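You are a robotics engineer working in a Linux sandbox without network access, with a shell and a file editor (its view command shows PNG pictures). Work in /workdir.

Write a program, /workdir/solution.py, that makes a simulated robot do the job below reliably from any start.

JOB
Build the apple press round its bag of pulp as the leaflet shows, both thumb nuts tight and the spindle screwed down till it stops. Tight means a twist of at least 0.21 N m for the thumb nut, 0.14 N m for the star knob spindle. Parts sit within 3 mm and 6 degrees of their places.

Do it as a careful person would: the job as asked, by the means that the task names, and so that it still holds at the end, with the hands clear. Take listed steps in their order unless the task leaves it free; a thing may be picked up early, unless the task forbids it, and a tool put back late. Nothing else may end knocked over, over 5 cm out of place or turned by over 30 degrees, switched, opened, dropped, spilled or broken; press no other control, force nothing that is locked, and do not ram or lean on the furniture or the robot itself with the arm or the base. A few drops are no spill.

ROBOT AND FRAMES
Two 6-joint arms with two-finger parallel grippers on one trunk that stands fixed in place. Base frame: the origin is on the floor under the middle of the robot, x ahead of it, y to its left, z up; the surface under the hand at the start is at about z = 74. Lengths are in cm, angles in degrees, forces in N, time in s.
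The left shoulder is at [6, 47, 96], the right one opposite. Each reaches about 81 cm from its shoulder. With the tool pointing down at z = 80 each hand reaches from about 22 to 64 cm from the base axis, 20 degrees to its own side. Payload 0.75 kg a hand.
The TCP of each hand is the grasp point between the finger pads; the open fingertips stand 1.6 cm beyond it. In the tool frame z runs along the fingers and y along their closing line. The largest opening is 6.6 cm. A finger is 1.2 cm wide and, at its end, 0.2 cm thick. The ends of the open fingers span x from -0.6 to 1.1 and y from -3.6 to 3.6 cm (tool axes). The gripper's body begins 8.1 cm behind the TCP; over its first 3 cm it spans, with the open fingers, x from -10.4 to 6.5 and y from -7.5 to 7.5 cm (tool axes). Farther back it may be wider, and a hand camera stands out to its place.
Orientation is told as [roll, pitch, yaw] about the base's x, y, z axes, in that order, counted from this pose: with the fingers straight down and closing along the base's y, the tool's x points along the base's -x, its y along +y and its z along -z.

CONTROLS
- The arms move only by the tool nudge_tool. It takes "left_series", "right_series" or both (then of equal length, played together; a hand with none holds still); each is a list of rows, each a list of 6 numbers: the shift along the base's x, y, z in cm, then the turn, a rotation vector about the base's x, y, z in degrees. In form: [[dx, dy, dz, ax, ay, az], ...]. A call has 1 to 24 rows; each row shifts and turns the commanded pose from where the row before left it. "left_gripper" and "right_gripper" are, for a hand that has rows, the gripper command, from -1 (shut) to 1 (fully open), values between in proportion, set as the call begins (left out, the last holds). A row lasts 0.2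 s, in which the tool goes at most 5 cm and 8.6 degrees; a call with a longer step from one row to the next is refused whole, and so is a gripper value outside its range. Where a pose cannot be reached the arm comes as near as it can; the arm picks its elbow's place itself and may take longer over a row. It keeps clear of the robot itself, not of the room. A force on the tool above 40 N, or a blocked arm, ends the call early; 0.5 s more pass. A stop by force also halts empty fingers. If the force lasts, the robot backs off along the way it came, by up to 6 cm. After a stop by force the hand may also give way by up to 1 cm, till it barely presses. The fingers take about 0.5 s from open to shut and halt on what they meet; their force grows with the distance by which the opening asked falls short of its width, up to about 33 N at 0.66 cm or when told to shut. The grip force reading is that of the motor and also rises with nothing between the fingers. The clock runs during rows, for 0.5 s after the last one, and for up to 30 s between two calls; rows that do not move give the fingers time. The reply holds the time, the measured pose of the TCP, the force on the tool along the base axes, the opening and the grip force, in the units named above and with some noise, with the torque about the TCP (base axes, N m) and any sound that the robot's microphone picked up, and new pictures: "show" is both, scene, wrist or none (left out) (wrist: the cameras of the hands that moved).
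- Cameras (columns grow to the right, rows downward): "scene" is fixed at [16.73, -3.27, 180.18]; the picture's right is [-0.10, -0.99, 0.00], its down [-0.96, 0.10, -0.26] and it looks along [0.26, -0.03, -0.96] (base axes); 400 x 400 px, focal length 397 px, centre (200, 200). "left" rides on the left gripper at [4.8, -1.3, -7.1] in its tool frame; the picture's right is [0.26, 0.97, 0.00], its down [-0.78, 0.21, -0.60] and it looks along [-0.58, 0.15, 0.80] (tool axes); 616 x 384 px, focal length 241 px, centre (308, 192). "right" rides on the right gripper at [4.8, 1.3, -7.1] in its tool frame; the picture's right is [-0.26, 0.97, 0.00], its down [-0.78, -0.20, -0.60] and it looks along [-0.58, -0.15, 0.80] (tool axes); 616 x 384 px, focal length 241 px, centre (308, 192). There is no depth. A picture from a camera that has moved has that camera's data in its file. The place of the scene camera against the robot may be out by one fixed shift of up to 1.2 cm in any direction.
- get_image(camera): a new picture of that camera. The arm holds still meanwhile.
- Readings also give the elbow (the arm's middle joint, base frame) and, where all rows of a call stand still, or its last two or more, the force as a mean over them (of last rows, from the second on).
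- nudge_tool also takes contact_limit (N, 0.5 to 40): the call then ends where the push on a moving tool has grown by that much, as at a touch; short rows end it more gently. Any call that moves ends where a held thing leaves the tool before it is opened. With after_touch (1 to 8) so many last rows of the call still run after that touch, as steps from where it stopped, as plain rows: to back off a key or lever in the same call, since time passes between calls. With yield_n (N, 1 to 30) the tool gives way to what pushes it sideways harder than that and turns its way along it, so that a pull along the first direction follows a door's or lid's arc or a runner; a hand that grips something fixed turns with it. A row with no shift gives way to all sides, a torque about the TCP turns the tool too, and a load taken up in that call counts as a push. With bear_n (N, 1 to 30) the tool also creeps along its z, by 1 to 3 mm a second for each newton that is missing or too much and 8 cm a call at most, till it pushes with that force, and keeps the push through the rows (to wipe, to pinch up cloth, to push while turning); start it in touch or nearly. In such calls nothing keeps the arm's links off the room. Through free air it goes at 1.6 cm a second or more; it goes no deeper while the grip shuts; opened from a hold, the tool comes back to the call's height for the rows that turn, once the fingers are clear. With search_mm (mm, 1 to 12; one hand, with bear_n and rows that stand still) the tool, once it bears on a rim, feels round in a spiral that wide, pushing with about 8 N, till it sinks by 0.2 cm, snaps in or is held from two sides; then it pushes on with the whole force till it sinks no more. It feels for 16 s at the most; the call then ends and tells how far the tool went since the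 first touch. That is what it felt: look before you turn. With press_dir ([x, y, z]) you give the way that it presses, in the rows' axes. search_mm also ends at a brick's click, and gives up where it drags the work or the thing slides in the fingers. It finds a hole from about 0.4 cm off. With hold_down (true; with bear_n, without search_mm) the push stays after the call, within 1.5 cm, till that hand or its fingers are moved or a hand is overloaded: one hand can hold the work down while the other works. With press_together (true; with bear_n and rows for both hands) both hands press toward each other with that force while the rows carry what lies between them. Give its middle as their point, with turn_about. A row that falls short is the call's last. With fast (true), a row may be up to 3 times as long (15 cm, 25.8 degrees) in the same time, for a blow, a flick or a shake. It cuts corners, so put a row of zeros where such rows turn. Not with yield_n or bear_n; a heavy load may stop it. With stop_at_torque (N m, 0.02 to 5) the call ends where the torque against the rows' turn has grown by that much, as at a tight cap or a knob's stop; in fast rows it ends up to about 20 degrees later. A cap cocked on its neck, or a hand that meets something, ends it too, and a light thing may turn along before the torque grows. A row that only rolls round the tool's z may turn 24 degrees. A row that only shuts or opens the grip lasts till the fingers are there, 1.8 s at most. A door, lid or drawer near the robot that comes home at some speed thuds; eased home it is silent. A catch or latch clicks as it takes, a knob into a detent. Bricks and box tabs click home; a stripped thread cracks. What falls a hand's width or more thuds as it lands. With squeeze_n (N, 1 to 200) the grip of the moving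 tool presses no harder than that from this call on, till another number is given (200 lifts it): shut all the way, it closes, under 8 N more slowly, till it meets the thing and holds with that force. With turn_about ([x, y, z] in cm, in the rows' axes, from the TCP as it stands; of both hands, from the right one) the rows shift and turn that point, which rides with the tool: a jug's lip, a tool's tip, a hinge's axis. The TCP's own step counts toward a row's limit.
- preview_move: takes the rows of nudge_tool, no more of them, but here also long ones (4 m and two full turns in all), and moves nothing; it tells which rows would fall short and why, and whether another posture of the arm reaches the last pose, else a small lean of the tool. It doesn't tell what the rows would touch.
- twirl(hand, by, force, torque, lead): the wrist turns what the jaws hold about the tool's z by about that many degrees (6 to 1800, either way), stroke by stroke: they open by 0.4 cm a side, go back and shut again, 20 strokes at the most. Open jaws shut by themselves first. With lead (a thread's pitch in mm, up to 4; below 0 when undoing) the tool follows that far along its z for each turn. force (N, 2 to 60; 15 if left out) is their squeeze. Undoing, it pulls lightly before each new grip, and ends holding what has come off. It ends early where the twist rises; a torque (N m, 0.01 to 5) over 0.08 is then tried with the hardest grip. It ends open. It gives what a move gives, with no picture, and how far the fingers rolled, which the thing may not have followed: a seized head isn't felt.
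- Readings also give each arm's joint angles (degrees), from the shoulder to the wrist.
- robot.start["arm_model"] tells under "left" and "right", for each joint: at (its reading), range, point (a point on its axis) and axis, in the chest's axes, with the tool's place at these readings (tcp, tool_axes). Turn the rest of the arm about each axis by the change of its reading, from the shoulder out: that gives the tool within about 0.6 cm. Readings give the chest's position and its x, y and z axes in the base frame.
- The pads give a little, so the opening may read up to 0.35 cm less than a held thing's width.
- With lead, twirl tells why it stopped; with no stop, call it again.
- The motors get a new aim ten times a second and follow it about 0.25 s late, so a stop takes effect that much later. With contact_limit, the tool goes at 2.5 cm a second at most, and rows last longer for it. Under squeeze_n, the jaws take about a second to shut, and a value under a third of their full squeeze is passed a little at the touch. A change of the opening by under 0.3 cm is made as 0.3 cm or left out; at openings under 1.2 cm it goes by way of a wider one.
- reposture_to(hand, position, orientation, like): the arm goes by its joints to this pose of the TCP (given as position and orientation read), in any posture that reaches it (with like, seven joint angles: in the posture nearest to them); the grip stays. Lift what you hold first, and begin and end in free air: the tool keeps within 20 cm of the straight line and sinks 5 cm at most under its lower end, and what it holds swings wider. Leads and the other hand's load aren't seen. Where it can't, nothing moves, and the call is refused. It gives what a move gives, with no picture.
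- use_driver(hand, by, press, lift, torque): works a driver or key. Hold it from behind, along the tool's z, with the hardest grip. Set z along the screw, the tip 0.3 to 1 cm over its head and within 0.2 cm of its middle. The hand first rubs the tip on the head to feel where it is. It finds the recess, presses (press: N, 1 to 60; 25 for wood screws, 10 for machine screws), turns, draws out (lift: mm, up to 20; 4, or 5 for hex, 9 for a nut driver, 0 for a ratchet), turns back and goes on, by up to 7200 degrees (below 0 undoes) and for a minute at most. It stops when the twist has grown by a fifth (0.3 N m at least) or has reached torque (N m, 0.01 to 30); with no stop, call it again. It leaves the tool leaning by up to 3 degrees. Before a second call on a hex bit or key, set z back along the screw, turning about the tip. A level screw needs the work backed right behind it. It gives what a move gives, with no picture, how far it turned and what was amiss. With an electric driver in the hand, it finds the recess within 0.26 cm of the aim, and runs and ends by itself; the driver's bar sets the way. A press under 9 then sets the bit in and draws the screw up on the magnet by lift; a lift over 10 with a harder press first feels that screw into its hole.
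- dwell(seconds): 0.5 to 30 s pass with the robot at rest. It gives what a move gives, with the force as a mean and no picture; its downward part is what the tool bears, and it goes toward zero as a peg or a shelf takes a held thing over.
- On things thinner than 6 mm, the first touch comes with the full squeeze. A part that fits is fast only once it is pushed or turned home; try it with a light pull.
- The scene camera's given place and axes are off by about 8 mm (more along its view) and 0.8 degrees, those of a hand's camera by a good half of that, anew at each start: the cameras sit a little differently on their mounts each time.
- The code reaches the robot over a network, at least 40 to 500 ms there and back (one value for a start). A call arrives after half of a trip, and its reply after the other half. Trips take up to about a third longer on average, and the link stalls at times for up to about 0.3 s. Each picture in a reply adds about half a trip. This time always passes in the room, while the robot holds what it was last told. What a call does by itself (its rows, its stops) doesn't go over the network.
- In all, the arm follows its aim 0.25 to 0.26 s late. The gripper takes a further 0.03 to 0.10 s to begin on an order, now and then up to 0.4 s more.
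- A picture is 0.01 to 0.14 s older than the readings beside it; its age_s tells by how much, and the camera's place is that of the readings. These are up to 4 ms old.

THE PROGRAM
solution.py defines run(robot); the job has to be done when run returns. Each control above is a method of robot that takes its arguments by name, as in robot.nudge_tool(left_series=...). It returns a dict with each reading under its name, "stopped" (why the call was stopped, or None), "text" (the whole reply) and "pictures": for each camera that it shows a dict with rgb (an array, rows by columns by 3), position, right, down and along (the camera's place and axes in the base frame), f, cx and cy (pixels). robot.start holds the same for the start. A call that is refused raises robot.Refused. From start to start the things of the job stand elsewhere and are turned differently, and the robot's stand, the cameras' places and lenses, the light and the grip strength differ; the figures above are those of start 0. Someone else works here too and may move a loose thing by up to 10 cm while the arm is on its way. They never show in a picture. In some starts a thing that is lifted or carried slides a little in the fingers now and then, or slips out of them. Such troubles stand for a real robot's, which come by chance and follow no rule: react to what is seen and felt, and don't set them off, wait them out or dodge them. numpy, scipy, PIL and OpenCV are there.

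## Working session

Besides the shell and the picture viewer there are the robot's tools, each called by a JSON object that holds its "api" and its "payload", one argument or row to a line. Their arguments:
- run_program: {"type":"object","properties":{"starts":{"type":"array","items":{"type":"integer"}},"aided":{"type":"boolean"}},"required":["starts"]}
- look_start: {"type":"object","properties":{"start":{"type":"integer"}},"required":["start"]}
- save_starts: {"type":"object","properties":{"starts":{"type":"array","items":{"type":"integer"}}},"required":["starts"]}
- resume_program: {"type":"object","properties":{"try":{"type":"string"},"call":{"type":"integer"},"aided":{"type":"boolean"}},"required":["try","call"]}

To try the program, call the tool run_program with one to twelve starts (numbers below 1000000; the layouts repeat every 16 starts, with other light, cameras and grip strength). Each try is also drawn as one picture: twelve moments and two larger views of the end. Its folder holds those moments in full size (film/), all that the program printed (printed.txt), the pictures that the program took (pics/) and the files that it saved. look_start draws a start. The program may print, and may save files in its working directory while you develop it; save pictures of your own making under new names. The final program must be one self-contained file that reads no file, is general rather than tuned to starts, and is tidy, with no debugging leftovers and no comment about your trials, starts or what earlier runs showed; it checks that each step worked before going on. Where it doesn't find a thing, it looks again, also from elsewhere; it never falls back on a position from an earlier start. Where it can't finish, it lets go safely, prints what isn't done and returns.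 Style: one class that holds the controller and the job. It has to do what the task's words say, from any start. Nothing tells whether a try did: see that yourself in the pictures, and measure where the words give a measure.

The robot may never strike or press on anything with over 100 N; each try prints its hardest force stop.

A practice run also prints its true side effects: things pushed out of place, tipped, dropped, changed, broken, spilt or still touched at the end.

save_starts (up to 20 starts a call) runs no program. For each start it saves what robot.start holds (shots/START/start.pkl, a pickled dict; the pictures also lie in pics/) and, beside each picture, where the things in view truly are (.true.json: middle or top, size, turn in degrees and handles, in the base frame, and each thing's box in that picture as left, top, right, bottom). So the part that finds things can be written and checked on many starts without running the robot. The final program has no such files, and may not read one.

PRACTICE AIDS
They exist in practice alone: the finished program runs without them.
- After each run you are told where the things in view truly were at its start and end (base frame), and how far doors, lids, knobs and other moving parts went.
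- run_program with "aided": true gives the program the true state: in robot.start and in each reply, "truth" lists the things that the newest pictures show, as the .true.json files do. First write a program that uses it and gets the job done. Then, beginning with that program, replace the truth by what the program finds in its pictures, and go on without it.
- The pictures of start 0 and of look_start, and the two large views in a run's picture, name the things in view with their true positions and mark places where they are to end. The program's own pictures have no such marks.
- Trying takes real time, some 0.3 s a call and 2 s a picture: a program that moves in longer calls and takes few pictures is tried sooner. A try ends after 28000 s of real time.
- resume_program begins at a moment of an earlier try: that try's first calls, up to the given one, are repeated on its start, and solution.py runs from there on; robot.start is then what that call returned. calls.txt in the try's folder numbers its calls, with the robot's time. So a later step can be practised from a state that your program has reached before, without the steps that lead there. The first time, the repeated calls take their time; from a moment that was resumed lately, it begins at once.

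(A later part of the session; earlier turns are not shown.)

```bash
cd /workdir; sed -n 201,420p src/e_ctl.py; cat src/f_find.py
```

```text
            if slack(joints) > -3 and clear(way[-1], joints):
                own.append(way + [joints])
                for end in far if usual else far[-3:]:
                    if clear(joints, end[-1]):
                        return (own[-1] + end[::-1])[::-1 if turn % 2 else 1][1:]
        return None

    def make_way(self, hand, goal, margins=(1.2, 0.6, 0.25)):
        """Way points to these joint readings, or None. The other arm gives way if it has to."""
        other = OTHER[hand]
        for margin in margins:
            stops = self.route(hand, goal, margin)
            if stops is None and norm(self.arms[other].joints - REST) > 5:
                self.run_through(other, self.route(other, REST, margin) or [])
                stops = self.route(hand, goal, margin)
            if stops is not None:
                log("margin", margin) if margin < 1 else None  #dbg
                return stops
        return None

    def travel(self, hand, goal):
        """Takes the arm through free air to these joint readings."""
        stops = self.make_way(hand, goal) if slack(goal) > -6 else None
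        if stops is None:
            raise RuntimeError(f"there is no free way for the {hand} arm")
        self.run_through(hand, stops)
        self.sync(hand)

    def run_through(self, hand, stops):
        arm = self.arms[hand]
        for stop in stops:
            count = len(self.sweep(hand, arm.joints, stop, 4.0 if arm.held is None else 2.5)) + 2
            eased = (1 - np.cos(np.linspace(0, np.pi, count + 1)))[:, None] / 2
            self.follow(hand, arm.joints + (stop - arm.joints) * eased)

    def set_opening(self, hand, width, **options):
        command = np.interp(width, (0, 1.01, 2.11, 3.31, 4.99, OPEN), (-1, -0.7, -0.35, 0, 0.5, 1))
        self.call("nudge_tool", **{f"{hand}_series": [[0.0] * 6], f"{hand}_gripper": float(command)},
                  **options)

    # -- looking

    def picture(self, camera):
        return view_of(self.robot.get_image(camera=camera)["pictures"][camera])

    def snap(self, hand):
        """A picture from a hand's camera, posed by the arm's readings."""
        view = self.picture(hand)
        view.hand, view.width = hand, self.arms[hand].width
        view.joints = unchain(hand, inv(shoulder(hand)) @ view.pose @ inv(camera_mount(hand)))
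        self.arms[hand].joints = view.joints
        view.other = self.arms[OTHER[hand]].joints, self.arms[OTHER[hand]].width
        return self.posed(view)

    def posed(self, view, change=EYE):
        tool = inv(change) @ self.tool(view.hand, view.joints)
        view.pose = tool @ self.arms[view.hand].mount
        view.robot = placed(mirrored(FINGER, view.width), tool) + self.body(
            OTHER[view.hand], *view.other)
        return view

    def fix(self, view, doubt, start=EYE, reaches=(2, 1.5, 1, 1)):
        """Places a camera by the edges of the fixtures."""
        others = placed(self.things()[len(self.fixed):], start)
        fit = align(placed(self.fixed, start), view.pose, [view], others, doubt, reaches)
        fit.change = fit.change @ start
        return fit

    def learn(self, view, fit, doubt):
        """Adds a camera fix to the arm's calibration."""
        firm = fit.firmness + 1e-3 * np.eye(6)
        rest = np.linalg.solve(firm, fit.six / np.square(doubt)).clip(-0.5, 0.5)
        tool = inv(fit.change) @ view.pose @ inv(motion(rest))
        weight = np.linalg.cholesky(inv(inv(firm) + FIX_NOISE)).T
        self.arms[view.hand].fixes.append((view.joints, tool, weight))

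    def calibrate(self, hand, rounds):
        """Fits joint offsets and the poses of shoulder and tool to the camera fixes."""
        arm = self.arms[hand]
        joints, cameras, weights = [np.array(column) for column in zip(*arm.fixes)]

        def misses(calibration):
            six = six_of(inv(cameras) @ self.tool(hand, joints, calibration) @ arm.mount)
            return (weights @ six[..., None])[..., 0]

        for _ in range(rounds):
            miss = misses(arm.calibration)
            trust = 1 / np.sqrt(1 + (miss ** 2).mean(1, keepdims=True) / 4)
            rates = np.array([((misses(arm.calibration + 0.01 * way) - miss) * trust).ravel() / 0.01
                              for way in np.eye(18)])
            prior = 1 / CALIBRATION_DOUBT ** 2
            arm.calibration = arm.calibration - np.linalg.solve(
                rates @ rates.T + np.diag(prior),
                rates @ (miss * trust).ravel() + prior * arm.calibration)

    def settle(self, views, learning=False):
        """Places the views' cameras as exactly as the fixtures in them allow."""
        doubt = [0.08] * 3 + [0.12] * 3
        for view in views:
            fit = self.fix(view, doubt)
            if learning: log("  fix", view.hand, round(fit.share, 2), fit.count, fit.six)  #dbg
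            if fit.share > 0.4 and fit.count > 60:
                if learning:
                    self.learn(view, fit, doubt)
                self.posed(view, fit.change)
                if learning:
                    self.calibrate(view.hand, 1)
        return views

    def look(self, *hands):
        return self.settle([self.snap(hand) for hand in hands], learning=True)

    def sight_poses(self, hand, target, headings, tilts, ranges):
        """Tool poses from which the camera has the target in the free part of its picture."""
        heading, tilt, away = grid(headings, tilts, ranges).T
        to_target = np.asarray(target) - self.ends(hand)[0][:3, 3]
        poses = pointing(heading + np.degrees(np.arctan2(to_target[1], to_target[0])), tilt)
        reach = self.arms[hand].mount[:3, 3] + away[:, None] * SIGHT
        poses[:, :3, 3] = target - (poses[:, :3, :3] @ reach[..., None])[..., 0]
        return poses, np.c_[heading, tilt, away]

    def find_press(self):
        """Sets the press frame roughly, from the scene camera."""
        marks = self.fixed
        for _ in range(3):
            view = self.picture("scene")
            view.robot = self.body("left") + self.body("right")
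            poses = search(marks, [shift(48, 0, TABLE_HEIGHT) @ spin(Z, a) for a in span(20, 2)],
                           grid(span(16, 0.4), span(24, 0.4), [0]), [view], [], 2, 4, 300)
            fits = [align(placed(marks, pose), pose, [view], [], [2] * 6) for pose in poses]
            fit, pose = max(zip(fits, poses), key=lambda pair: pair[0].share)
            if fit.share > 0.55:
                x, y, _, _, _, yaw = six_of(fit.change @ pose)
                self.base = inv(shift(x, y, TABLE_HEIGHT) @ spin(Z, yaw))
                self.fixed += placed(TRUNK, self.base)
                return
        raise RuntimeError("the press is not to be seen")

    def fit_mount(self, hand, views):
        """Finds how the camera sits on the gripper, from the fingers in its pictures."""
        mount = camera_mount(hand)
        own = [Rec(**{**vars(view), "pose": mount, "robot": [], "maps": {}}) for view in views]
        edges = finger_edges(views[0].width)
        starts = search(edges, [EYE], grid(*[span(1.3, 0.1)] * 3), own[:4], [], 2, 2, 60)
        fits = [align(placed(edges, start), mount, own, [], [0.5] * 3 + [0.1] * 3, (5, 4, 3, 2, 1, 1))
                for start in starts]
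        fit, start = max(zip(fits, starts), key=lambda pair: pair[0].share)
        self.arms[hand].mount = inv(fit.change @ start) @ mount

    def wide_fix(self, view):
        """Places a camera whose pose is only roughly known."""
        fit = self.fix(view, WIDE_DOUBT, reaches=(4, 3, 2, 1.5, 1, 1))
        if fit.share < 0.7:
            frame = view.pose
            starts = search(self.fixed, frame @ spin(Z, span(10, 2)) @ inv(frame),
                            grid(span(6, 0.2), span(6, 0.2), span(1.5, 1.5)) @ frame[:3, :3].T,
                            [view], [], 2, 4)
            fits = [self.fix(view, WIDE_DOUBT, start, (6, 4, 3, 2, 1.5, 1, 1)) for start in starts]
            fit = max(fits + [fit], key=lambda one: one.share)
        return fit

    def survey_views(self, hand, spots):
        """Pictures of these spots, each given with a heading and a tilt for the hand."""
        views = []
        for x, y, heading, tilt in spots:
            poses, how = self.sight_poses(hand, (x, y, 0), heading + span(30, 15), tilt + span(30, 5),
                                          (26, 30, 34))
            joints = self.joints_for(hand, poses)
            front = moved(poses, PALM[1].corners)[..., X].max(1)
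            good = (slack(joints) > 5) & (poses[:, Z, 3] > 22) & (front < 15)
            cost = norm((how - (heading, tilt, 26)) * (0.4, 1, 2), axis=1) + 1e3 * ~good
            for k in np.argsort(cost)[:8]:
                if good[k] and self.route(hand, joints[k], 2.0):
                    self.travel(hand, joints[k])
                    views.append(self.snap(hand))
                    break
        self.travel(hand, REST)
        return views

    def first_calibration(self, hand, views):
        """Calibrates an arm from scratch, trusting the best fixes first. Tells whether that worked."""
        arm = self.arms[hand]
        arm.calibration = np.zeros(18)
        self.fit_mount(hand, views)
        for spread in 0.03, 0.1, 0.3:
            fits = [self.wide_fix(self.posed(view)) for view in views]
            shares = np.array([fit.share * (fit.count > 150) for fit in fits])
            arm.fixes = []
            for k in np.flatnonzero(shares >= max(shares.max() - spread, min(0.55, shares.max()))):
                self.learn(views[k], fits[k], WIDE_DOUBT)
            self.calibrate(hand, 4)
            log("calibration", hand, shares, len(arm.fixes))  #dbg
        return (shares > 0.58).sum() >= 6

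    def survey(self):
        """Calibrates both arms on the fixtures. Returns the pictures, which cover the table."""
        views = []
        for hand, side in SIDE.items():
            for turn in 0, 12, -12:
                own = self.survey_views(hand, [(x, -side * y, side * heading + turn, tilt)
                                               for x, y, heading, tilt in SURVEY])
                if self.first_calibration(hand, own):
                    break
                self.arms[hand].calibration = np.zeros(18)
            else:
                raise LookupError(f"the {hand} camera doesn't make out the press")
            views += own
        return [self.posed(view) for view in views]

    def wake(self):
        """Opens the hands and draws them up and back to their resting places."""
        for hand, arm in self.arms.items():
            self.set_opening(hand, OPEN)
            high = shift(z=8) @ self.tool(hand)
            if self.tool(hand)[Z, 3] < TABLE_HEIGHT + 30 and slack(self.joints_for(hand, high)) > 0:
                self.run_through(hand, [self.joints_for(hand, high)])
            self.run_through(hand, [REST])
            self.sync(hand)

    # -- finding the parts

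    def lay_out(self, view, things):
        """Adds to a view the colours just over the table, of the ground there and of the light."""
        eye = view.pose[:3, 3]
        hits = CELLS + (CELLS - eye) * (PROBE / (eye[Z] - CELLS[:, Z:]))
        view.seen = (norm(CELLS - eye, axis=1) < 48) & (hits[:, X] > TABLE[0])
        view.seen[view.seen] = in_sight(view, hits[view.seen], things)
        view.colour = tint_at(view, CELLS.reshape(*CELL_GRID, 3)).reshape(-1, 3)
        view.ground = WOOD * ~on_board(hits)[:, None]
        light = view.colour - view.ground
        usual = np.median(light[view.seen], 0) if view.seen.any() else 0
        levels = ((light - usual) * 100 * view.seen[:, None] + 128).clip(0, 255).astype(np.uint8)
        view.light = usual - 1.28 + cv2.medianBlur(levels.reshape(*CELL_GRID, 3), 45).reshape(-1, 3) / 100

    def seeds(self, kind, views, others):
        """The free places on the table whose colour is most like that of this sort of part."""
        votes = sum(view.seen * likeness(kind, view.colour - view.light, view.ground) for view in views)
        looks = sum(view.seen for view in views)
        radius = norm(grid(span(12, CELL), span(12, CELL)), axis=1).reshape(61, 61)
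        patch = ((radius >= kind.radii[0]) & (radius <= kind.radii[1])).astype(float)
        score, weight = [cv2.filter2D((one / (looks + 0.3)).reshape(CELL_GRID), -1, patch / patch.sum(),
                                      borderType=cv2.BORDER_CONSTANT).ravel() for one in (votes, looks)]
        score *= (distance(others, CELLS, 1) > 0.7) / (0.3 + 0.7 * weight)
        least = max(0.4 * score.max(), 0.1 * min(1, 3 / kind.radii[1]))
        while score.max() > least:
            best = score.argmax()
            score[norm(CELLS - CELLS[best], axis=1) < 2.4] = 0
            yield CELLS[best] - (0, 0, PROBE)

    def guesses(self, part, views, others):
        """Sets of poses and shifts to try: askew where the part was, and at rest on likely spots."""
        kind = part.kind
        reach = 1.2 + 0.2 * kind.radii[1]
        spots = list(islice(self.seeds(kind, views, others[2:]), 20 if kind.radii[1] < 3 else 8))
        if part.pose is not None:
            core = shift(*(part.pose @ kind.core)[:3, 3])
            tilts = grid(span(24, 6), span(24, 6))
            yield (core @ spin(X, tilts[:, 0]) @ spin(Y, tilts[:, 1]) @ inv(core) @ part.pose,
                   grid(span(1.2, 0.2), span(1.2, 0.2), np.arange(-0.4, 2, 0.2)))
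            spots.insert(0, core[:3, 3])
        for spot in spots:
            levels = np.unique(on_board(spot + grid(*[(-2, 0, 2)] * 2, [0])) * BOARD_TOP)
            yield shift(*spot[:2]) @ kind.rests, grid(*[span(reach, reach / 9)] * 2, levels)

    def best_fit(self, kind, poses, shifts, views, others):
        """The best fit of a sort of part that starts from any of these poses and shifts."""
        core = (poses @ kind.core)[:, :3, 3].mean(0) * (1, 1, 0)
        core[Z] = moved(poses[len(poses) // 2], kind.skin)[:, Z].min() + shifts[:, Z].mean() + PROBE
        points = core + grid(*[(-1, 1)] * 2, (0, 1, 2))
        worth = [in_sight(view, points, others).mean() / norm(view.pose[:3, 3] - core) for view in views]
        views = [views[k] for k in np.argsort(worth)[:-6:-1] if worth[k] > 0]
        fits, cell = [], norm(CELLS - core, axis=1).argmin()
        for start in search(kind.shape, poses, shifts, views, others, 1, 3 + len(poses) // 12, 60):
            fit = align(placed(kind.shape, start), start @ kind.core, views, others, [0.3] * 3 + [6] * 3,
                        (3, 2, 1.5, 1, 1))
            fit.pose, fit.views = fit.change @ start, views
            body = moved(fit.pose, kind.body)
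            tints = np.vstack([np.zeros((1, 3))] + [
                tint_at(view, body[None])[0, in_sight(view, body, others)] - view.light[cell] for view in views])
            fit.colour = likeness(kind, tints, WOOD * ~on_board(core)).mean()
            gap = distance(others, moved(fit.pose, kind.skin), 1.5).min()
            fit.worth = 0.79 * fit.share / kind.usual + 0.3 * (fit.colour - max(gap - 0.3, -gap - 0.8, 0))
            fits.append(fit)
        return max(fits, key=lambda fit: fit.worth)

    def identify(self, part, views):
        """Seeks a part in these views, and notes its pose and whether that is beyond doubt."""
        kind, others, best = part.kind, self.things(part), None
        for view in views:
            self.lay_out(view, others[2:])
        for poses, shifts in self.guesses(part, views, others):
            fit = self.best_fit(kind, poses, shifts, views, others)
            if fit.count > 35 and (best is None or fit.worth > best.worth):
                best = fit
            if best is not None and best.worth > 0.92 and best.count > 80:
                break
        found = best is not None and best.worth > 0.78
        part.pose = best.pose if found else part.pose
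        part.sure = found and best.worth > 0.92 - 0.015 * part.looks and len(best.views) > 1 and best.count > 80
        if best: log("identify", kind.name, found, part.sure, "w %.2f s %.2f c %.2f" % (best.worth, best.share, best.colour), best.count, len(best.views), (best.pose @ kind.middle)[:3, 3], best.pose[:3, 2])  #dbg
        if best: show(self, best.views[:2], part, best.pose)  #dbg

    def next_view(self, part, spots, need, earlier):
        """A picture from a new place, which shows as many as may be of the spots that need it."""
        things, chance, offers = self.things(part), np.random.default_rng(len(earlier)), []
        eyes = np.array([view.pose[:3, 3] for view in earlier] + [(0, 0, 1e3)])

        def gain(eye, seen):
            return seen * np.minimum(1, (20 / norm(spots - eye, axis=1)) ** 2) * (
                1 - np.exp(-(norm(eyes - eye, axis=1).min() / 13) ** 2))

        for hand, arm in self.arms.items():
            for target in spots[chance.choice(len(spots), 4, p=need ** 2 / (need ** 2).sum())]:
                tools = self.sight_poses(hand, target, span(80, 20), np.arange(-30, 60, 12), (19, 27))[0]
                for tool, joints in zip(tools, self.joints_for(hand, tools)):
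                    if arm.held is None and slack(joints) > 4 and tool[Z, 3] > 11:
                        eye = (tool @ arm.mount)[:3, 3]
                        seen = angle_between(spots - eye, tool[:3, :3] @ SIGHT) < 32
                        offers.append(Rec(hand=hand, joints=joints, eye=eye, seen=seen,
                                          gain=gain(eye, seen) @ need))
        obstacles = self.things()
        offers = list(islice((offer for offer in sorted(offers, key=lambda offer: -offer.gain) if self.clearance(
            offer.hand, offer.joints, obstacles, cap=3.5)[0] > 3), 50))
        for offer in offers:
            offer.seen[offer.seen] = ~hidden(things, offer.eye, spots[offer.seen])
            offer.gain = gain(offer.eye, offer.seen) @ need
        for offer in sorted(offers, key=lambda offer: -offer.gain):
            if self.make_way(offer.hand, offer.joints):
                self.travel(offer.hand, offer.joints)
                view = self.look(offer.hand)[0]
                need *= 1 - 0.7 * gain(offer.eye, in_sight(view, spots, things))
                return view
        raise RuntimeError("there is no place left to look from")

    def seek(self, part):
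        """Looks for a part from new places: round where it was last seen, then all over the table."""
        spots, views = CELLS.reshape(*CELL_GRID, 3)[::4, ::4].reshape(-1, 3), []
        need, known = np.full(len(spots), 0.004), None
        for part.looks in range(1, 9):
            if part.pose is not known:
                known = part.pose
                away = norm(spots[:, :2] - (known @ part.kind.middle)[:2, 3], axis=1)
                need += np.exp(-(away / 3) ** 2) + 0.15 * np.exp(-(away / 11) ** 2)
            for _ in range(2):
                views.append(self.next_view(part, spots, need, views))
            self.identify(part, views)
            if part.sure:
                return
        raise LookupError(f"the {part.kind.name} is nowhere to be seen")

    def take_stock(self, views):
        """Finds the leaflet and the parts in the pictures of the whole table."""
        views = self.settle(views)
        self.find_leaflet(views)
        for stave in self.parts:
            near = sorted(views, key=lambda view: norm((view.pose - stave.pose)[:3, 3]))[:8]
            fit = self.match(stave, near, stave.pose, [0.1, 0.1, 0.02, 1, 1, 1], [EYE], np.zeros((1, 3)))
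            stave.sure = fit.share > 0.7 * STAVE.usual
            log("stave", round(fit.share, 2), fit.count)  #dbg
        for kind in BEAM, PLATE, BAG, HOOP, SPINDLE, SLEEVE, SLEEVE, NUT, NUT:
            self.parts.append(new_part(kind))
            self.identify(self.parts[-1], views)

    def find_leaflet(self, views):
        """Adds the leaflet's easel to the things to keep clear of; if unsure, with ample room."""
        edges, others = [wires(zip(LEAFLET, LEAFLET[1:] + LEAFLET[:1]), 1.0)], self.things()
        points = grid([20, 33], [-18, 18], [3, 22])
        views = sorted(views, key=lambda view: -in_sight(view, points, others).sum())[:8]
        starts = search(edges, shift(21) @ spin(Z, span(30, 1.5)), grid(span(6, 0.3), span(18, 0.4), [0]),
                        views, others, 2, 3, 60)
        fits = [align(placed(edges, start), start, views, others, [1, 1, 0.1, 0.3, 0.3, 2],
                      (5, 4, 3, 2, 1, 1)) for start in starts]
        fit, start = max(zip(fits, starts), key=lambda pair: pair[0].share)
        log("leaflet", six_of(fit.change @ start), round(fit.share, 2))  #dbg
        pose, half = (fit.change @ start, 21.3) if fit.share > 0.5 else (shift(15.5), 36)
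        self.fixed += placed([slab(0, (-0.5, 19, -half, half), 27, (14, 16, -half, half), step=0)], pose)
```

```bash
cd /workdir; cat src/g_fine.py src/h_hand.py
```

```text
    # -- fine moves

    def correction(self, hand, tool, point):
        """The miss at a point of the tool, and a small change of the joints that takes it away."""
        now = self.arms[hand].joints
        joints = now + np.vstack([np.zeros(6), np.eye(6)])
        misses = step_between(self.tool(hand, joints) @ shift(*point), tool @ shift(*point))
        rates = (misses[0] - misses[1:]) * MISS_WEIGHTS
        home = np.nan_to_num(self.joints_for(hand, tool) - now) * RELUCTANCE ** 2 / 3
        change = np.linalg.solve(rates @ rates.T + np.diag(RELUCTANCE ** 2),
                                 rates @ (misses[0] * MISS_WEIGHTS) + home)
        return misses[0], change, norm(rates, axis=1) * abs(change)

    def steer(self, hand, tool, point=TIP, within=0.08, tries=4):
        """Brings a point of the tool to where this pose puts it. Returns the remaining miss."""
        arm = self.arms[hand]
        miss, change, effect = self.correction(hand, tool, point)
        for _ in range(tries):
            if norm(miss * MISS_WEIGHTS) < within:
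                break
            goal, active = arm.joints + change, effect >= min(0.3 * within, effect.max())
            self.send(hand, [goal + sag(goal) + arm.trim + active * FRICTION * np.sign(change)])
            miss, change, effect = self.correction(hand, tool, point)
            arm.trim = arm.trim + 0.4 * active * (goal - arm.joints).clip(-0.5, 0.5)
            rec("steer", hand, _, miss)  #dbg
        return miss[:3]

    def line(self, hand, start, end, step=0.7):
        """Joint readings along the straight way between two tool poses."""
        way = step_between(start, end)
        count = int(max(norm(way[:3]) / step, norm(way[3:]) / (6 * step))) + 1
        return self.joints_for(hand, stepped(start, way * np.linspace(0, 1, count + 1)[:, None]))

    def glide(self, hand, end, step=0.7, start=None, point=TIP):
        """Moves the tool straight to a pose. Returns by how much a point of it falls short."""
        self.follow(hand, self.line(hand, self.tool(hand) if start is None else start, end, step))
        return ((end - self.tool(hand)) @ shift(*point))[:3, 3]

    # -- choosing a hold

    def reach_cost(self, hand, tools, rises):
        """How awkward these tool poses are, also when drawn back and when lifted."""
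        joints = self.joints_for(hand, np.array(
            [tools, tools @ shift(z=-BACK_OFF), shift(z=rises) @ tools]))
        room = slack(joints).min(0)
        low = moved(tools, HAND_CORNERS)[..., Z].min(-1)
        roll = abs(joints[0][..., [3, 5]]).sum(-1)
        stretch = (60 - joints[[0, 2]][..., 2].min(0)).clip(0, None)
        cost = 8 / (2 + room.clip(0, None)) + np.nan_to_num((roll / 200) ** 2 + stretch ** 2 / 200)
        return np.where((room > 1) & (low > 0.1), cost, np.inf)

    def room_cost(self, hand, tool, width, rise, obstacles, least):
        """How close the hand comes to other things at this pose, on the way there and above it."""
        poses = [tool @ shift(z=-back) for back in (0, BACK_OFF / 3, BACK_OFF)]
        poses += [shift(z=up) @ tool for up in np.arange(rise, 0, -1.5)]
        gap = self.clearance(hand, self.joints_for(hand, np.array(poses)), obstacles,
                             min(width, OPEN), cap=0.8).min()
        return np.inf if gap < least else 4 * max(0.8 - gap, 0) ** 2 + 15 * max(0.1 - gap, 0)

    def plan(self, part, source, target, cramped=False):
        """The best way for one hand to take a part from one place to another, or None.

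        Without a source, the part is in a hand already and keeps its hold. In a `cramped` place
        the fingers open less and may brush what stands beside the part.
        """
        kind, obstacles, best, ends = part.kind, self.things(part), None, []
        hands = list(SIDE) if source else [self.holder_of(part)]
        ways = kind.holds if source else [
            Rec(pose=inv(self.arms[hands[0]].grip), width=self.arms[hands[0]].gauge + 0.1, price=0)]
        grips = np.array([hold.pose for hold in ways])[:, None]
        prices = np.array([hold.price for hold in ways])
        taking = (source, LET_GO, -0.2) if cramped else (source, SPARE, 0.1)
        for one, spare, least in (taking, (target, LET_GO, -0.15))[source is None:]:
            drops = np.repeat(one.drops if one is target else [0], len(kind.turns))
            poses = one.pose @ np.resize(kind.turns, (len(drops), 4, 4))
            ends.append(Rec(poses=poses, drops=drops, rises=one.rise - drops, spare=spare, least=least,
                            tools=shift(z=drops) @ poses @ grips))
        for hand in hands:
            for end in ends:
                end.costs = self.reach_cost(hand, end.tools, end.rises) + end.drops
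                end.checked = np.zeros(end.costs.shape, bool)
            for impatience in np.arange(0, 3, 0.003):
                costs = [end.costs + impatience * ~end.checked for end in ends]
                totals = prices + sum(cost.min(1) for cost in costs)
                k = totals.argmin()
                if totals[k] >= (np.inf if best is None else best.cost):
                    break
                choice = [cost[k].argmin() for cost in costs]
                fresh = [(end, j) for end, j in zip(ends, choice) if not end.checked[k, j]]
                if not fresh:
                    best = Rec(hand=hand, hold=ways[k], cost=totals[k], target=target, spare=taking[1],
                               start=ends[0].poses[choice[0]], goal=ends[-1].poses[choice[-1]],
                               drop=ends[-1].drops[choice[-1]])
                for end, j in fresh[-1:]:
                    end.checked[k, j] = True
                    end.costs[k, j] += self.room_cost(
                        hand, end.tools[k, j], ways[k].width + end.spare, end.rises[j], obstacles, end.least)
        return best

    def source_of(self, part):
        """The place where a part is, with the lift that gets it clear; None if it is in a hand."""
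        if self.holder_of(part):
            return None
        others, points = self.things(part), moved(part.pose, part.kind.skin)
        for entry in np.arange(0, 9.5, 0.3):
            if distance(others, points + (0, 0, entry + 0.5), 1).min() > 0.35:
                break
        return place(part.pose, entry)

    def halts(self, part):
        """Free places where a part can be set down, standing or lying, to be taken anew."""
        kind, things = part.kind, self.things(part)
        clearings = [shift(x, y, BOARD_TOP) for x, y in CLEARINGS]
        standing = [place(pose) for pose in clearings]
        lying = [place(pose @ side) for pose in clearings for side in kind.sides]
        if kind is SPINDLE:
            standing = [place(CUP @ shift(z=BOARD_TOP), 2.95)]
        if kind is STAVE:
            standing = [socket_place(k) for k in SOCKET_ORDER[:-5:-1]] + [
                place(holder @ shift(z=BOARD_TOP), HOLDER_RIM - BOARD_TOP) for holder in HOLDERS[::-1]]

        def free(one):
            others, room = (things[len(self.fixed):], 0.3) if one.entry else (things[2:], 1.5)
            return distance(others, moved(one.pose, kind.skin), 2).min() > room and (
                self.holder_of(part) or not sits(part, one))

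        return list(islice(filter(free, standing), 5)) + list(islice(filter(free, lying), 16))

    def first_leg(self, part, target, cramped=False):
        """The plan to start with: straight to the target, or to a halt for a new hold."""
        source, halts, ends = self.source_of(part), self.halts(part), []
        best = self.plan(part, source, target, cramped)
        for count, halt in enumerate(halts):
            if best is not None and (best.cost < 2 * HALT_PRICE or count > 4):
                break
            last = self.plan(part, halt, target)
            first = last and self.plan(part, source, halt, cramped)
            ends += [halt] if last else []
            if first and (best is None or first.cost + last.cost + HALT_PRICE < best.cost):
                first.cost += last.cost + HALT_PRICE
                best = first
        if best is not None:
            return best
        firsts = sorted(filter(None, (self.plan(part, source, halt, cramped) for halt in halts)),
                        key=lambda plan: plan.cost)
        for first in firsts:
            if any(self.plan(part, first.target, end) for end in ends[:4]):
                return first
        if not firsts and not cramped:
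            return self.first_leg(part, target, True)
        if not firsts:
            raise RuntimeError(f"neither hand can take the {part.kind.name} to its place")
        return firsts[0]

    # -- watching the work

    def watch(self, hand, part, anew=False):
        """Puts the other hand's camera where it sees the held part across this hand's view."""
        other = OTHER[hand]
        arm, pose = self.arms[other], self.pose_of(part)
        points = moved(pose, part.kind.skin[::len(part.kind.skin) // 60 + 1])
        target = (points.mean(0) + pose[:3, 3]) / 2
        first = target - (self.tool(hand) @ self.arms[hand].mount)[:3, 3]
        obstacles = self.things() + self.body(hand)
        screens = self.things(part) + self.body(hand)
        tools = self.sight_poses(other, target, span(75, 15), np.arange(-10, 80, 10), (21, 25, 30, 36, 44))[0]
        tools = np.concatenate([self.tool(other)[None], tools])
        joints, rays = self.joints_for(other, tools), target - (tools @ arm.mount)[:, :3, 3]
        costs = (norm(rays, axis=1) / 10 + 4 * abs(unit(rays) @ unit(first)) ** 2
                 + 6 * (unit(rays)[:, Z] + 0.5) ** 2 + 1e3 * (slack(joints) < 4))
        costs[0] += 1e3 * (angle_between(rays[0], tools[0, :3, :3] @ SIGHT) > 18) - 0.5
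        costs += 3 * anew * (angle_between(rays, rays[0]) < 25)
        offers = []
        for k in np.argsort(costs)[:120]:
            if costs[k] > 100 or len(offers) > 3 and costs[k] > min(offers)[0]:
                break
            if self.clearance(other, joints[k], obstacles, cap=4.5)[0] > 4:
                offers.append((costs[k] + 4 * hidden(screens, target - rays[k], points).mean(), k))
        for _, k in sorted(offers)[:4]:
            log("watch", _, k, rays[k], unit(rays[k]) @ unit(first))  #dbg
            if k == 0 or self.route(other, joints[k]):
                return self.travel(other, joints[k]) if k else None

    def match(self, part, views, frame, doubt, turns, shifts):
        """Fits a part to the views, from its supposed pose and the best of these changes to it."""
        pose, others, shape = self.pose_of(part), self.things(part), part.kind.shape
        starts = search(shape, frame @ turns @ inv(frame) @ pose, shifts @ frame[:3, :3].T, views, others,
                        1, 4)
        fits = []
        for start in [pose] + starts:
            fit = align(placed(shape, start), start @ inv(pose) @ frame, views, others, doubt,
                        (2, 1.5, 1, 1, 1))
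            fit.pose = fit.change @ start
            fits.append(fit)
        return max(fits, key=lambda fit: fit.share + 0.02 * (fit is fits[0]))

    def measure_grip(self, hand, reaches=(1, 2.5)):
        """Finds how the held part sits in the fingers. Tells whether the cameras made it out."""
        arm = self.arms[hand]
        views = self.look(OTHER[hand], hand)
        if arm.width < arm.gauge - 0.3 - 0.12 * arm.gauge:
            raise RuntimeError(f"the {arm.held.kind.name} has slipped")
        frame = self.tool(hand) @ shift(*TIP) @ shift(z=-0.6)
        for reach in reaches:
            fit = self.match(arm.held, views, frame, [0.2, 0.15, 0.2, 3, 4, 3], spin(Y, span(12 * reach, 2)),
                             grid(span(0.8 * reach, 0.1), span(0.2, 0.1), span(0.8 * reach, 0.1)))
            log("grip", six_of(inv(frame) @ fit.pose @ inv(self.pose_of(arm.held)) @ frame), round(fit.share, 2), fit.count)  #dbg
            if fit.share > 0.8 * arm.held.kind.usual:
                break
        arm.grip = inv(self.tool(hand)) @ fit.pose
        show(self, views, arm.held)  #dbg
        return fit.share > 0.72 * arm.held.kind.usual

    def check_part(self, part, hands, doubt, reach=(1, 1, 0)):
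        """Measures a part that stands free, and notes whether it is there at all."""
        views = self.look(*hands)
        fit = self.match(part, views, shift(*part.pose[:3, 3]), doubt, [EYE],
                         grid(*[span(half, 0.1) for half in reach]))
        log("part", step_between(part.pose, fit.pose), round(fit.share, 2), fit.count)  #dbg
        show(self, views, part, fit.pose)  #dbg
        part.sure = fit.share > 0.72 * part.kind.usual
        if part.sure:
            part.pose = fit.pose

    # -- taking and placing

    def fetch(self, part, plan):
        """Takes hold of a part and lifts it."""
        hand, arm, hold = plan.hand, self.arms[plan.hand], plan.hold
        part.pose, rise = plan.start, self.source_of(part).rise
        self.set_opening(hand, min(hold.width + plan.spare, OPEN))
        self.travel(hand, self.joints_for(hand, part.pose @ hold.pose @ shift(z=-BACK_OFF)))
        self.check_part(part, [hand], (0.15, 0.15, 0.03, 1, 1, 1))
        if not part.sure or norm((part.pose - plan.start)[:3, 3]) > 0.6:
            raise RuntimeError(f"the {part.kind.name} isn't where it was")
        tool, part.sure = part.pose @ hold.pose, False
        self.steer(hand, tool @ shift(z=-2.5), within=0.1)
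        short = self.glide(hand, tool)
        if norm(short) > 0.9:
            raise RuntimeError(f"the fingers don't get round the {part.kind.name}")
        miss = self.steer(hand, tool, within=0.1, tries=3)
        self.set_opening(hand, 0)
        log("at", short, miss, "shut", arm.width, hold.width, (self.tool(hand) - tool)[:3, 3])  #dbg
        if abs(arm.width + 0.1 - hold.width) > 0.25 + 0.12 * hold.width:
            self.set_opening(hand, min(hold.width + plan.spare, OPEN))
            raise RuntimeError(f"the fingers have missed the {part.kind.name}")
        arm.held, arm.grip, arm.gauge = part, inv(self.tool(hand)) @ part.pose, arm.width
        short = self.glide(hand, shift(z=rise) @ tool, 0.5)
        log("lift", short, arm.width, arm.force)  #dbg

    def carrying(self, plan, height):
        """The tool pose that has the held part this high over its goal."""
        return shift(z=height) @ plan.goal @ inv(self.arms[plan.hand].grip)

    def peck(self, plan, spread):
        """Lowers the held part into its seat, aiming anew and round about where it lands on the rim."""
        hand, entry, foot = plan.hand, plan.target.entry, self.arms[plan.hand].grip[:3, 3]
        above, inside = [self.carrying(plan, h) for h in (entry + 0.5, max(entry - 0.7, plan.drop))]
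        lead = np.zeros(3)
        self.steer(hand, above, foot)
        for k in range(5 if spread else 3):
            aside = (spin(Z, 90 * k + 170 * spread) @ shift(spread * (k > 0)))[:3, 3]
            aim = shift(*lead + aside)
            if k:
                self.glide(hand, aim @ above)
            short = self.glide(hand, aim @ inside, 0.3, aim @ above, foot)
            log("enter", lead, aside, short - lead, self.arms[hand].force)  #dbg
            if short[Z] < -0.3:
                more = max(short[Z], -0.45)
                short = self.glide(hand, shift(z=more) @ aim @ inside, 0.3, aim @ inside, foot) - (0, 0, more)
                log("  push", short - lead, self.arms[hand].force)  #dbg
            if short[Z] > -0.3:
                return True
            lead += 0.6 * (short - lead) * (1, 1, 0)
        return False

    def seat(self, plan):
        """Takes a part that has entered its seat all the way down. Tells whether it is there."""
        hand, arm = plan.hand, self.arms[plan.hand]

        def lower(goal):
            height = (self.pose_of(arm.held) - plan.goal)[Z, 3]
            if height > max(goal, plan.drop) + 0.1:
                self.glide(hand, self.carrying(plan, goal), 0.5, self.carrying(plan, height))
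            return self.measure_grip(hand)

        if plan.target.loose and lower(0.45):
            self.steer(hand, self.carrying(plan, 0.4), arm.grip[:3, 3], 0.05)
        for press in 0.05, 0.25:
            seen = lower(plan.drop - press)
            miss = (self.pose_of(arm.held) - plan.goal)[:3, 3]
            log("seat", miss, arm.force)  #dbg
            if miss[Z] < plan.drop + 0.22:
                return seen and norm(miss[:2]) < max(plan.target.within, 0.4)
        return False

    def deliver(self, plan):
        """Brings the held part into its place."""
        hand, arm, entry = plan.hand, self.arms[plan.hand], plan.target.entry
        self.travel(hand, self.joints_for(hand, self.carrying(plan, plan.target.rise)))
        self.watch(hand, arm.held)
        for spread in 0, 0.16, 0.27:
            self.steer(hand, self.carrying(plan, entry + 0.8), arm.grip[:3, 3], 0.2)
            before = arm.grip
            self.measure_grip(hand, [2.5])
            slid = step_between(inv(before), inv(arm.grip))
            if norm(slid * (1, 1, 1, 0.1, 0.1, 0.1)) > 1:
                raise RuntimeError(f"the {arm.held.kind.name} has slid in the fingers")
            if self.peck(plan, spread) and self.seat(plan):
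                return
            self.glide(hand, self.carrying(plan, plan.target.rise), 0.5)
            self.sync(hand)
            self.watch(hand, arm.held, anew=True)
        raise RuntimeError(f"the {arm.held.kind.name} doesn't go in")

    def release(self, plan):
        """Lets go of the part, draws back and looks at it."""
        hand, arm = plan.hand, self.arms[plan.hand]
        part, tool = arm.held, self.tool(hand)
        part.pose, arm.held = plan.goal, None
        self.set_opening(hand, min(plan.hold.width + LET_GO, OPEN))
        self.glide(hand, tool @ shift(z=-BACK_OFF))
        self.check_part(part, [OTHER[hand], hand], (0.15, 0.15, 0.15, 2, 2, 2))

    def recover(self):
        """Gets the hands clear after a step has gone wrong, and notes what they have lost."""
        self.call("dwell", seconds=0.5)
        for hand, arm in self.arms.items():
            if arm.held is not None and arm.width < 0.5 * arm.gauge:
                pose = self.pose_of(arm.held)
                fall = moved(pose, arm.held.kind.skin)[:, Z].min() - BOARD_TOP
                arm.held.pose, arm.held.sure, arm.held = shift(z=-fall) @ pose, False, None
            tool, others = self.tool(hand), self.things(arm.held)
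            if self.clearance(hand, arm.joints, others, load=self.load_of(hand))[0] < 1:
                away = tool @ shift(z=-BACK_OFF) if arm.held is None else shift(z=1) @ tool
                try:
                    self.glide(hand, away)
                except RuntimeError as trouble:
                    print(trouble)
                self.sync(hand)

    def install(self, part, target):
        """Gets a part into its place, whatever happens to it on the way."""
        for _ in range(12):
            try:
                loose = not self.holder_of(part)
                if loose and not part.sure:
                    self.seek(part)
                if loose and sits(part, target):
                    return self.screw(part, target) if target.thread else None
                plan = self.first_leg(part, target)
                log("MOVE", part.kind.name, ps(plan))  #dbg
                if loose:
                    self.fetch(part, plan)
                self.deliver(plan)
                self.release(plan)
            except (RuntimeError, self.robot.Refused) as trouble:
                print(f"{trouble}; trying again")
                log("TROUBLE", trouble)  #dbg
                self.recover()
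        raise LookupError(f"the {part.kind.name} won't go into its place")
```

```bash
cd /workdir; cat src/i_screw.py src/j_job.py devrun.py
```

```text
    # -- screwing

    def arc(self, part, target):
        """The hand, hold and tool turns that give the longest clockwise stroke."""
        turns, things, best = spin(Z, np.arange(270, -270, -6.0)), self.things(part), None
        ends = shift(*target.pose[:2, 3], np.array([[part.pose[Z, 3]], [target.thread.seat]]))
        for hand in SIDE:
            for hold in part.kind.holds:
                if hold.width < 2 or not 15 < np.degrees(np.arcsin(hold.pose[X, Z])) < 62:
                    continue
                joints = self.joints_for(hand, ends @ turns @ hold.pose)
                backed = self.joints_for(hand, ends @ turns @ hold.pose @ shift(z=-BACK_OFF))
                good = ((slack(joints) > 3) & (joints[..., 2] > 42)).all(0)
                if good.any():
                    good[good] = self.clearance(hand, joints[1, good], things, min(hold.width + WIDE_SPARE, OPEN),
                                                cap=0.5) > 0.15
                good[1:] &= abs(np.diff(joints[0], axis=0)).max(1) < 25
                doors, first = (slack(backed) > 0).all(0), 0
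                for last in range(len(turns)):
                    first = max(first, last - 21) if good[last] else last + 1
                    worth = 6 * (last - first) - 20 * hold.price
                    if doors[first:last + 1].any() and (best is None or worth > best.worth):
                        inner = first + np.flatnonzero(doors[first:last + 1])
                        best = Rec(hand=hand, width=hold.width, first=turns[first] @ hold.pose, worth=worth,
                                   length=6 * (last - first), door=6 * (inner[len(inner) // 2] - first))
        if best is None or best.length < 30:
            raise RuntimeError(f"neither hand can turn the {part.kind.name}")
        return best

    def on_arc(self, arc, part, angles):
        """Tool poses at these angles along the arc, at the part's present height."""
        return shift(*arc.axis, part.pose[Z, 3]) @ spin(Z, -np.asarray(angles)) @ arc.first

    def swing(self, arc, part, start, end, step=6.0, **options):
        """Turns the tool along the arc, from one angle to another."""
        angles = np.linspace(start, end, int(abs(end - start) / step + 0.99) + 2 * (start == end) + 1)
        return self.follow(arc.hand, self.joints_for(arc.hand, self.on_arc(arc, part, angles)), **options)

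    def stroke(self, arc, part, thread, start, gentle):
        """Grips a part and turns it on. Returns the angle reached and whether the twist ended that."""
        hand, arm, stiff = arc.hand, self.arms[arc.hand], False
        end, step, twist = (start + 36, 1.5, thread.twist) if gentle else (arc.length, 6.0, 0.15)
        self.sync(hand)
        miss = self.steer(hand, self.on_arc(arc, part, start), within=0.12)
        self.set_opening(hand, 0, squeeze_n=thread.squeeze)
        gripped = arm.width > 0.75 * arc.width
        w0 = arm.width  #dbg
        if gripped:
            stiff = self.swing(arc, part, start, min(end, arc.length), step, stop_at_torque=twist)
        turned = -six_of(self.tool(hand) @ inv(self.on_arc(arc, part, start)))[5]
        log("stroke", "%.0f+%.0f" % (start, turned), "w %.2f %.2f" % (w0, arm.width), (self.tool(hand) - self.on_arc(arc, part, start + turned))[:3, 3], gentle, stiff)  #dbg
        self.set_opening(hand, min(arc.width + WIDE_SPARE, OPEN), squeeze_n=200)
        if not gripped:
            raise RuntimeError(f"the fingers have missed the {part.kind.name}")
        sunk = min(thread.pitch * turned / 360, max(part.pose[Z, 3] - thread.seat, 0))
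        part.pose = shift(z=-sunk) @ part.pose
        return start + turned, stiff

    def screw(self, part, target):
        """Screws a part down that stands on its thread, stroke by stroke, till it is tight.

        Once it gets stiff, the strokes are slow and begin on its flats, so that the grip itself
        adds no twist. It is tight when two of those in a row end at the full twist.
        """
        thread, arc, stops = target.thread, self.arc(part, target), 0
        hand, angle, arc.axis = arc.hand, arc.door, target.pose[:2, 3]
        log("ARC", hand, arc.length, arc.door, angle_between(arc.first[:3, 2], -EYE[2, :3]))  #dbg
        self.travel(OTHER[hand], REST)
        self.set_opening(hand, min(arc.width + WIDE_SPARE, OPEN))
        door = self.on_arc(arc, part, arc.door)
        self.travel(hand, self.joints_for(hand, door @ shift(z=-BACK_OFF)))
        self.steer(hand, door @ shift(z=-2.5), within=0.12)
        self.glide(hand, door)
        for count in range(120):
            if count % 3 == 0:
                self.check_part(part, [hand], (0.03, 0.03, 0.2, 0.5, 0.5, 0.1), (0, 0, 0.6))
                log("Z", count, part.pose[:3, 3], part.sure)  #dbg
                if not sits(part, target):
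                    raise RuntimeError(f"the {part.kind.name} isn't on its thread")
            start = (angle - 3) % thread.flats if stops else 0
            start *= start < arc.length - 15
            self.swing(arc, part, angle, start)
            angle, stiff = self.stroke(arc, part, thread, start, stops > 0)
            stops = stops + 1 if stiff else 0
            if stops > 2:
                break
        self.sync(hand)
        self.swing(arc, part, angle, arc.door)
        self.glide(hand, self.on_arc(arc, part, arc.door) @ shift(z=-BACK_OFF))
        if stops <= 2:
            raise LookupError(f"the {part.kind.name} doesn't get tight")
        self.watch(hand, part)
        self.check_part(part, [OTHER[hand], hand], (0.1, 0.1, 0.2, 0.5, 0.5, 0.1), (0, 0, 1.5))
        log("TIGHT", part.pose[:3, 3], part.sure)  #dbg
        truth(self, OTHER[hand], part)  #dbg
        if not part.sure or part.pose[Z, 3] > thread.seat + 0.4:
            raise RuntimeError(f"the {part.kind.name} isn't seen to be down")

    # -- the job

    def steps(self):
        """The parts with their places, in the leaflet's order."""
        def of(kind):
            return [part for part in self.parts if part.kind is kind]

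        def posts(kind):
            parts = sorted(of(kind), key=lambda part: 0 if part.pose is None else -part.pose[Y, 3])
            return zip(parts, (POST_Y, -POST_Y))

        yield from zip(of(STAVE), map(socket_place, SOCKET_ORDER))
        yield of(HOOP)[0], place(shift(z=10.6), 1.4, within=0.3, loose=True)
        yield of(BAG)[0], place(shift(z=SOCKET_FLOOR), 8.9, within=0.26, loose=True)
        yield of(PLATE)[0], place(shift(z=9.3), 3.1, within=0.26, loose=True)
        for sleeve, y in posts(SLEEVE):
            yield sleeve, place(shift(0, y, POST_SHOULDER), ROD_TOP - POST_SHOULDER, (0, 1, 2))
        yield of(BEAM)[0], place(shift(z=15.28), ROD_TOP - 15.28, within=0.3)
        for nut, y in posts(NUT):
            yield nut, place(shift(0, y, 17.63), ROD_TOP - 17.63, thread=NUT_THREAD)
        yield of(SPINDLE)[0], place(shift(z=14.8), 2.06, (0, 0.6), thread=SPINDLE_THREAD)

    def straighten_staves(self):
        """Looks the basket over from several sides and sets any stave anew that stands crooked."""
        staves = list(islice(self.steps(), len(SOCKETS)))
        tops = np.array([(target.pose @ shift(z=8.7))[:3, 3] for _, target in staves])
        for _ in range(3):
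            need, views = np.ones(len(tops)), []
            for _ in range(4):
                views.append(self.next_view(None, tops, need, views))
            for part, target in staves:
                fit = self.match(part, views, target.pose, (0.1, 0.1, 0.1, 2, 3, 2),
                                 spin(Y, span(10, 1)), np.zeros((1, 3)))
                part.sure = fit.share > 0.72 * STAVE.usual
                part.pose = fit.pose if part.sure else part.pose
                log("review", "%.2f" % fit.share, fit.count, ((fit.pose - target.pose) @ STAVE.middle)[:3, 3])  #dbg
            crooked = [step for step in staves if not (step[0].sure and sits(*step))]
            if not crooked:
                return
            for step in crooked:
                self.install(*step)

    def put_down(self, hand):
        """Sets a held part down in a free place, or else lowers it till it touches, and lets go."""
        part = self.arms[hand].held
        for halt in self.halts(part):
            try:
                plan = self.plan(part, None, halt)
                if plan:
                    self.deliver(plan)
                    return self.release(plan)
            except (RuntimeError, self.robot.Refused):
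                self.recover()
            if self.arms[hand].held is None:
                return
        self.call("nudge_tool", **{f"{hand}_series": [[0, 0, -1.5, 0, 0, 0]] * 20}, contact_limit=12)
        part.pose, self.arms[hand].held = self.pose_of(part), None
        self.set_opening(hand, min(self.arms[hand].width + SPARE, OPEN))
        self.sync(hand)

    def park(self):
        """Gets both hands empty and clear of the work."""
        for hand, arm in self.arms.items():
            for _ in range(3):
                try:
                    if arm.held is not None:
                        self.put_down(hand)
                    self.travel(hand, REST)
                    break
                except (RuntimeError, self.robot.Refused):
                    self.recover()

    def build(self):
        """Does the job, or as much of it as can be done."""
        done = 0
        try:
            self.wake()
            self.find_press()
            self.take_stock(self.survey())
            checkpoint(self, "stock")  #dbg
            for part, target in self.steps():
                log("STEP", done, part.kind.name)  #dbg
                if part.kind is HOOP:
                    self.straighten_staves()
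                self.install(part, target)
                checkpoint(self, "step%d" % done)  #dbg
                done += 1
            print("The press is built, the nuts are tight and the spindle is screwed down.")
        except (LookupError, RuntimeError, self.robot.Refused) as trouble:
            log("GIVE UP", trouble)  #dbg
            print(f"Stopped: {trouble}. Not done: {', '.join(kind.name for kind in ORDER[done:])}.")
        self.park()


def run(robot):
    PressBuilder(robot).build()
"""Development harness: logging, picture store, checkpoints."""
import pickle, time, sys, os, traceback
from viz import *
import press
def log(*a):
    with open('log.txt','a') as f: print(*a,file=f)
def slim(v): return Rec(**{**vars(v),'rgb':v.rgb.astype(np.uint8),'tone':None,'maps':{}})
def fat(v):
    w=view_of(dict(rgb=v.rgb,position=[0,0,0],right=[1,0,0],down=[0,1,0],along=[0,0,1],f=v.f,cx=0,cy=0)); v.rgb=w.rgb; v.tone=w.tone; return v
COUNT=[0,0]
def show(b,views,part,pose=None):
    pose=b.pose_of(part) if pose is None else pose; COUNT[1]+=1
    os.makedirs('s',exist_ok=True)
    pickle.dump(dict(views=[slim(v) for v in views],kind=part.kind.name,pose=pose,others=b.things(part)[len(b.fixed):],tools={h:b.tool(h) for h in b.arms}),open('s/%03d.pkl'%COUNT[1],'wb'))
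    log('  [s%d call %d]'%(COUNT[1],COUNT[0]))
press.log=log; press.show=show
class Proxy:
    def __init__(s,robot,base=0): s.r=robot; s.start=robot.start; s.Refused=robot.Refused; COUNT[0]=base; s.last=None
    def __getattr__(s,name):
        f=getattr(s.r,name)
        def g(**k):
            COUNT[0]+=1; r=f(**k); s.last=r if 'clock' in r else s.last
            odd={k2:v for k2,v in r.items() if k2 not in KNOWN and not k2.startswith(('stopped in','left_','right_','left joints allow','right joints allow'))}
            if r.get('stopped') or odd: log('  !',COUNT[0],name,str(r.get('stopped'))[:75],odd)
            return r
        return g
KNOWN={'stopped','text','clock','chest position','chest axes','pictures','arm_model','truth','taken'}
def checkpoint(b,name):
    st={k:v for k,v in vars(b).items() if k!='robot'}
    st['parts']=[Rec(**{**vars(p),'kind':p.kind.name}) for p in b.parts]
    st['arms']={h:Rec(**{**vars(a),'held':None if a.held is None else [p is a.held for p in b.parts].index(True)}) for h,a in b.arms.items()}
    if 'views' in st: st['views']=[slim(v) for v in st['views']]
    pickle.dump((COUNT[0],st),open(name+'.ck','wb')); log('CHECKPOINT',name,COUNT[0],'cpu',round(time.process_time()),'clock',b.robot.last['clock'])
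def restore(robot,path,cls=None):
    n,st=pickle.load(open(path,'rb')); b=(cls or PressBuilder).__new__(cls or PressBuilder); vars(b).update(st); b.fixed=fixtures()+placed(TRUNK,b.base)+(b.fixed[-1:] if len(b.parts)>15 else [])
    for p in b.parts: p.kind=getattr(press,p.kind.upper())
    for a in b.arms.values(): a.held=None if a.held is None else b.parts[a.held]
    if 'views' in st: b.views=[fat(v) for v in b.views]
    if robot: b.robot=Proxy(robot,n); b.note_reply(robot.start)
    return b
def guard(f):
    def run(robot):
        t=time.time()
        try: f(robot)
        except Exception: log(traceback.format_exc()[-1500:])
        log('END calls',COUNT[0],'wall',round(time.time()-t),'cpu',round(time.process_time()))
    return run
def ps(p):
    if p is None: return 'none'
    z=p.hold.pose[:3,2]
    return '%s w%.2f h%.2f t%d cost %.1f drop %.2f %s->%s'%(p.hand,p.hold.width,p.hold.pose[2,3],angle_between(z,np.array([0,0,-1.])),p.cost,p.drop,p.start[:3,3].round(1),p.goal[:3,3].round(1))
press.ps=ps
def rec(*a):
    with open('rec.pkl','ab') as f: pickle.dump(a,f)
def recs(d):
    out=[]
    with open(d+'/rec.pkl','rb') as f:
        while True:
            try: out.append(pickle.load(f))
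            except EOFError: return out
press.rec=rec

press.checkpoint=checkpoint
def twist(b,hand,part):
    arm=b.arms[hand]; return (arm.torque+np.cross((b.tool(hand)-part.pose)[:3,3],arm.force)/100)[2]
def truth(b,hand,part):
    if 'truth' not in b.robot.start: return
    if part.kind.name=='nut' and part.pose[2,3]>17.05: return
    r=b.robot.get_image(camera=hand); T=r.get('truth',[]); T=T['things'] if isinstance(T,dict) else T
    for t in T:
        if part.kind.name in t['name'] and abs((b.base@np.append(t['centre'],1))[1]-part.pose[1,3])<3: log('   TRUE',t['centre'],t.get('yaw'),t.get('tilt'),{k:v for k,v in t.items() if k not in ('name','centre','size','yaw','tilt','box','foot_top_z')})
press.twist=twist; press.truth=truth
```

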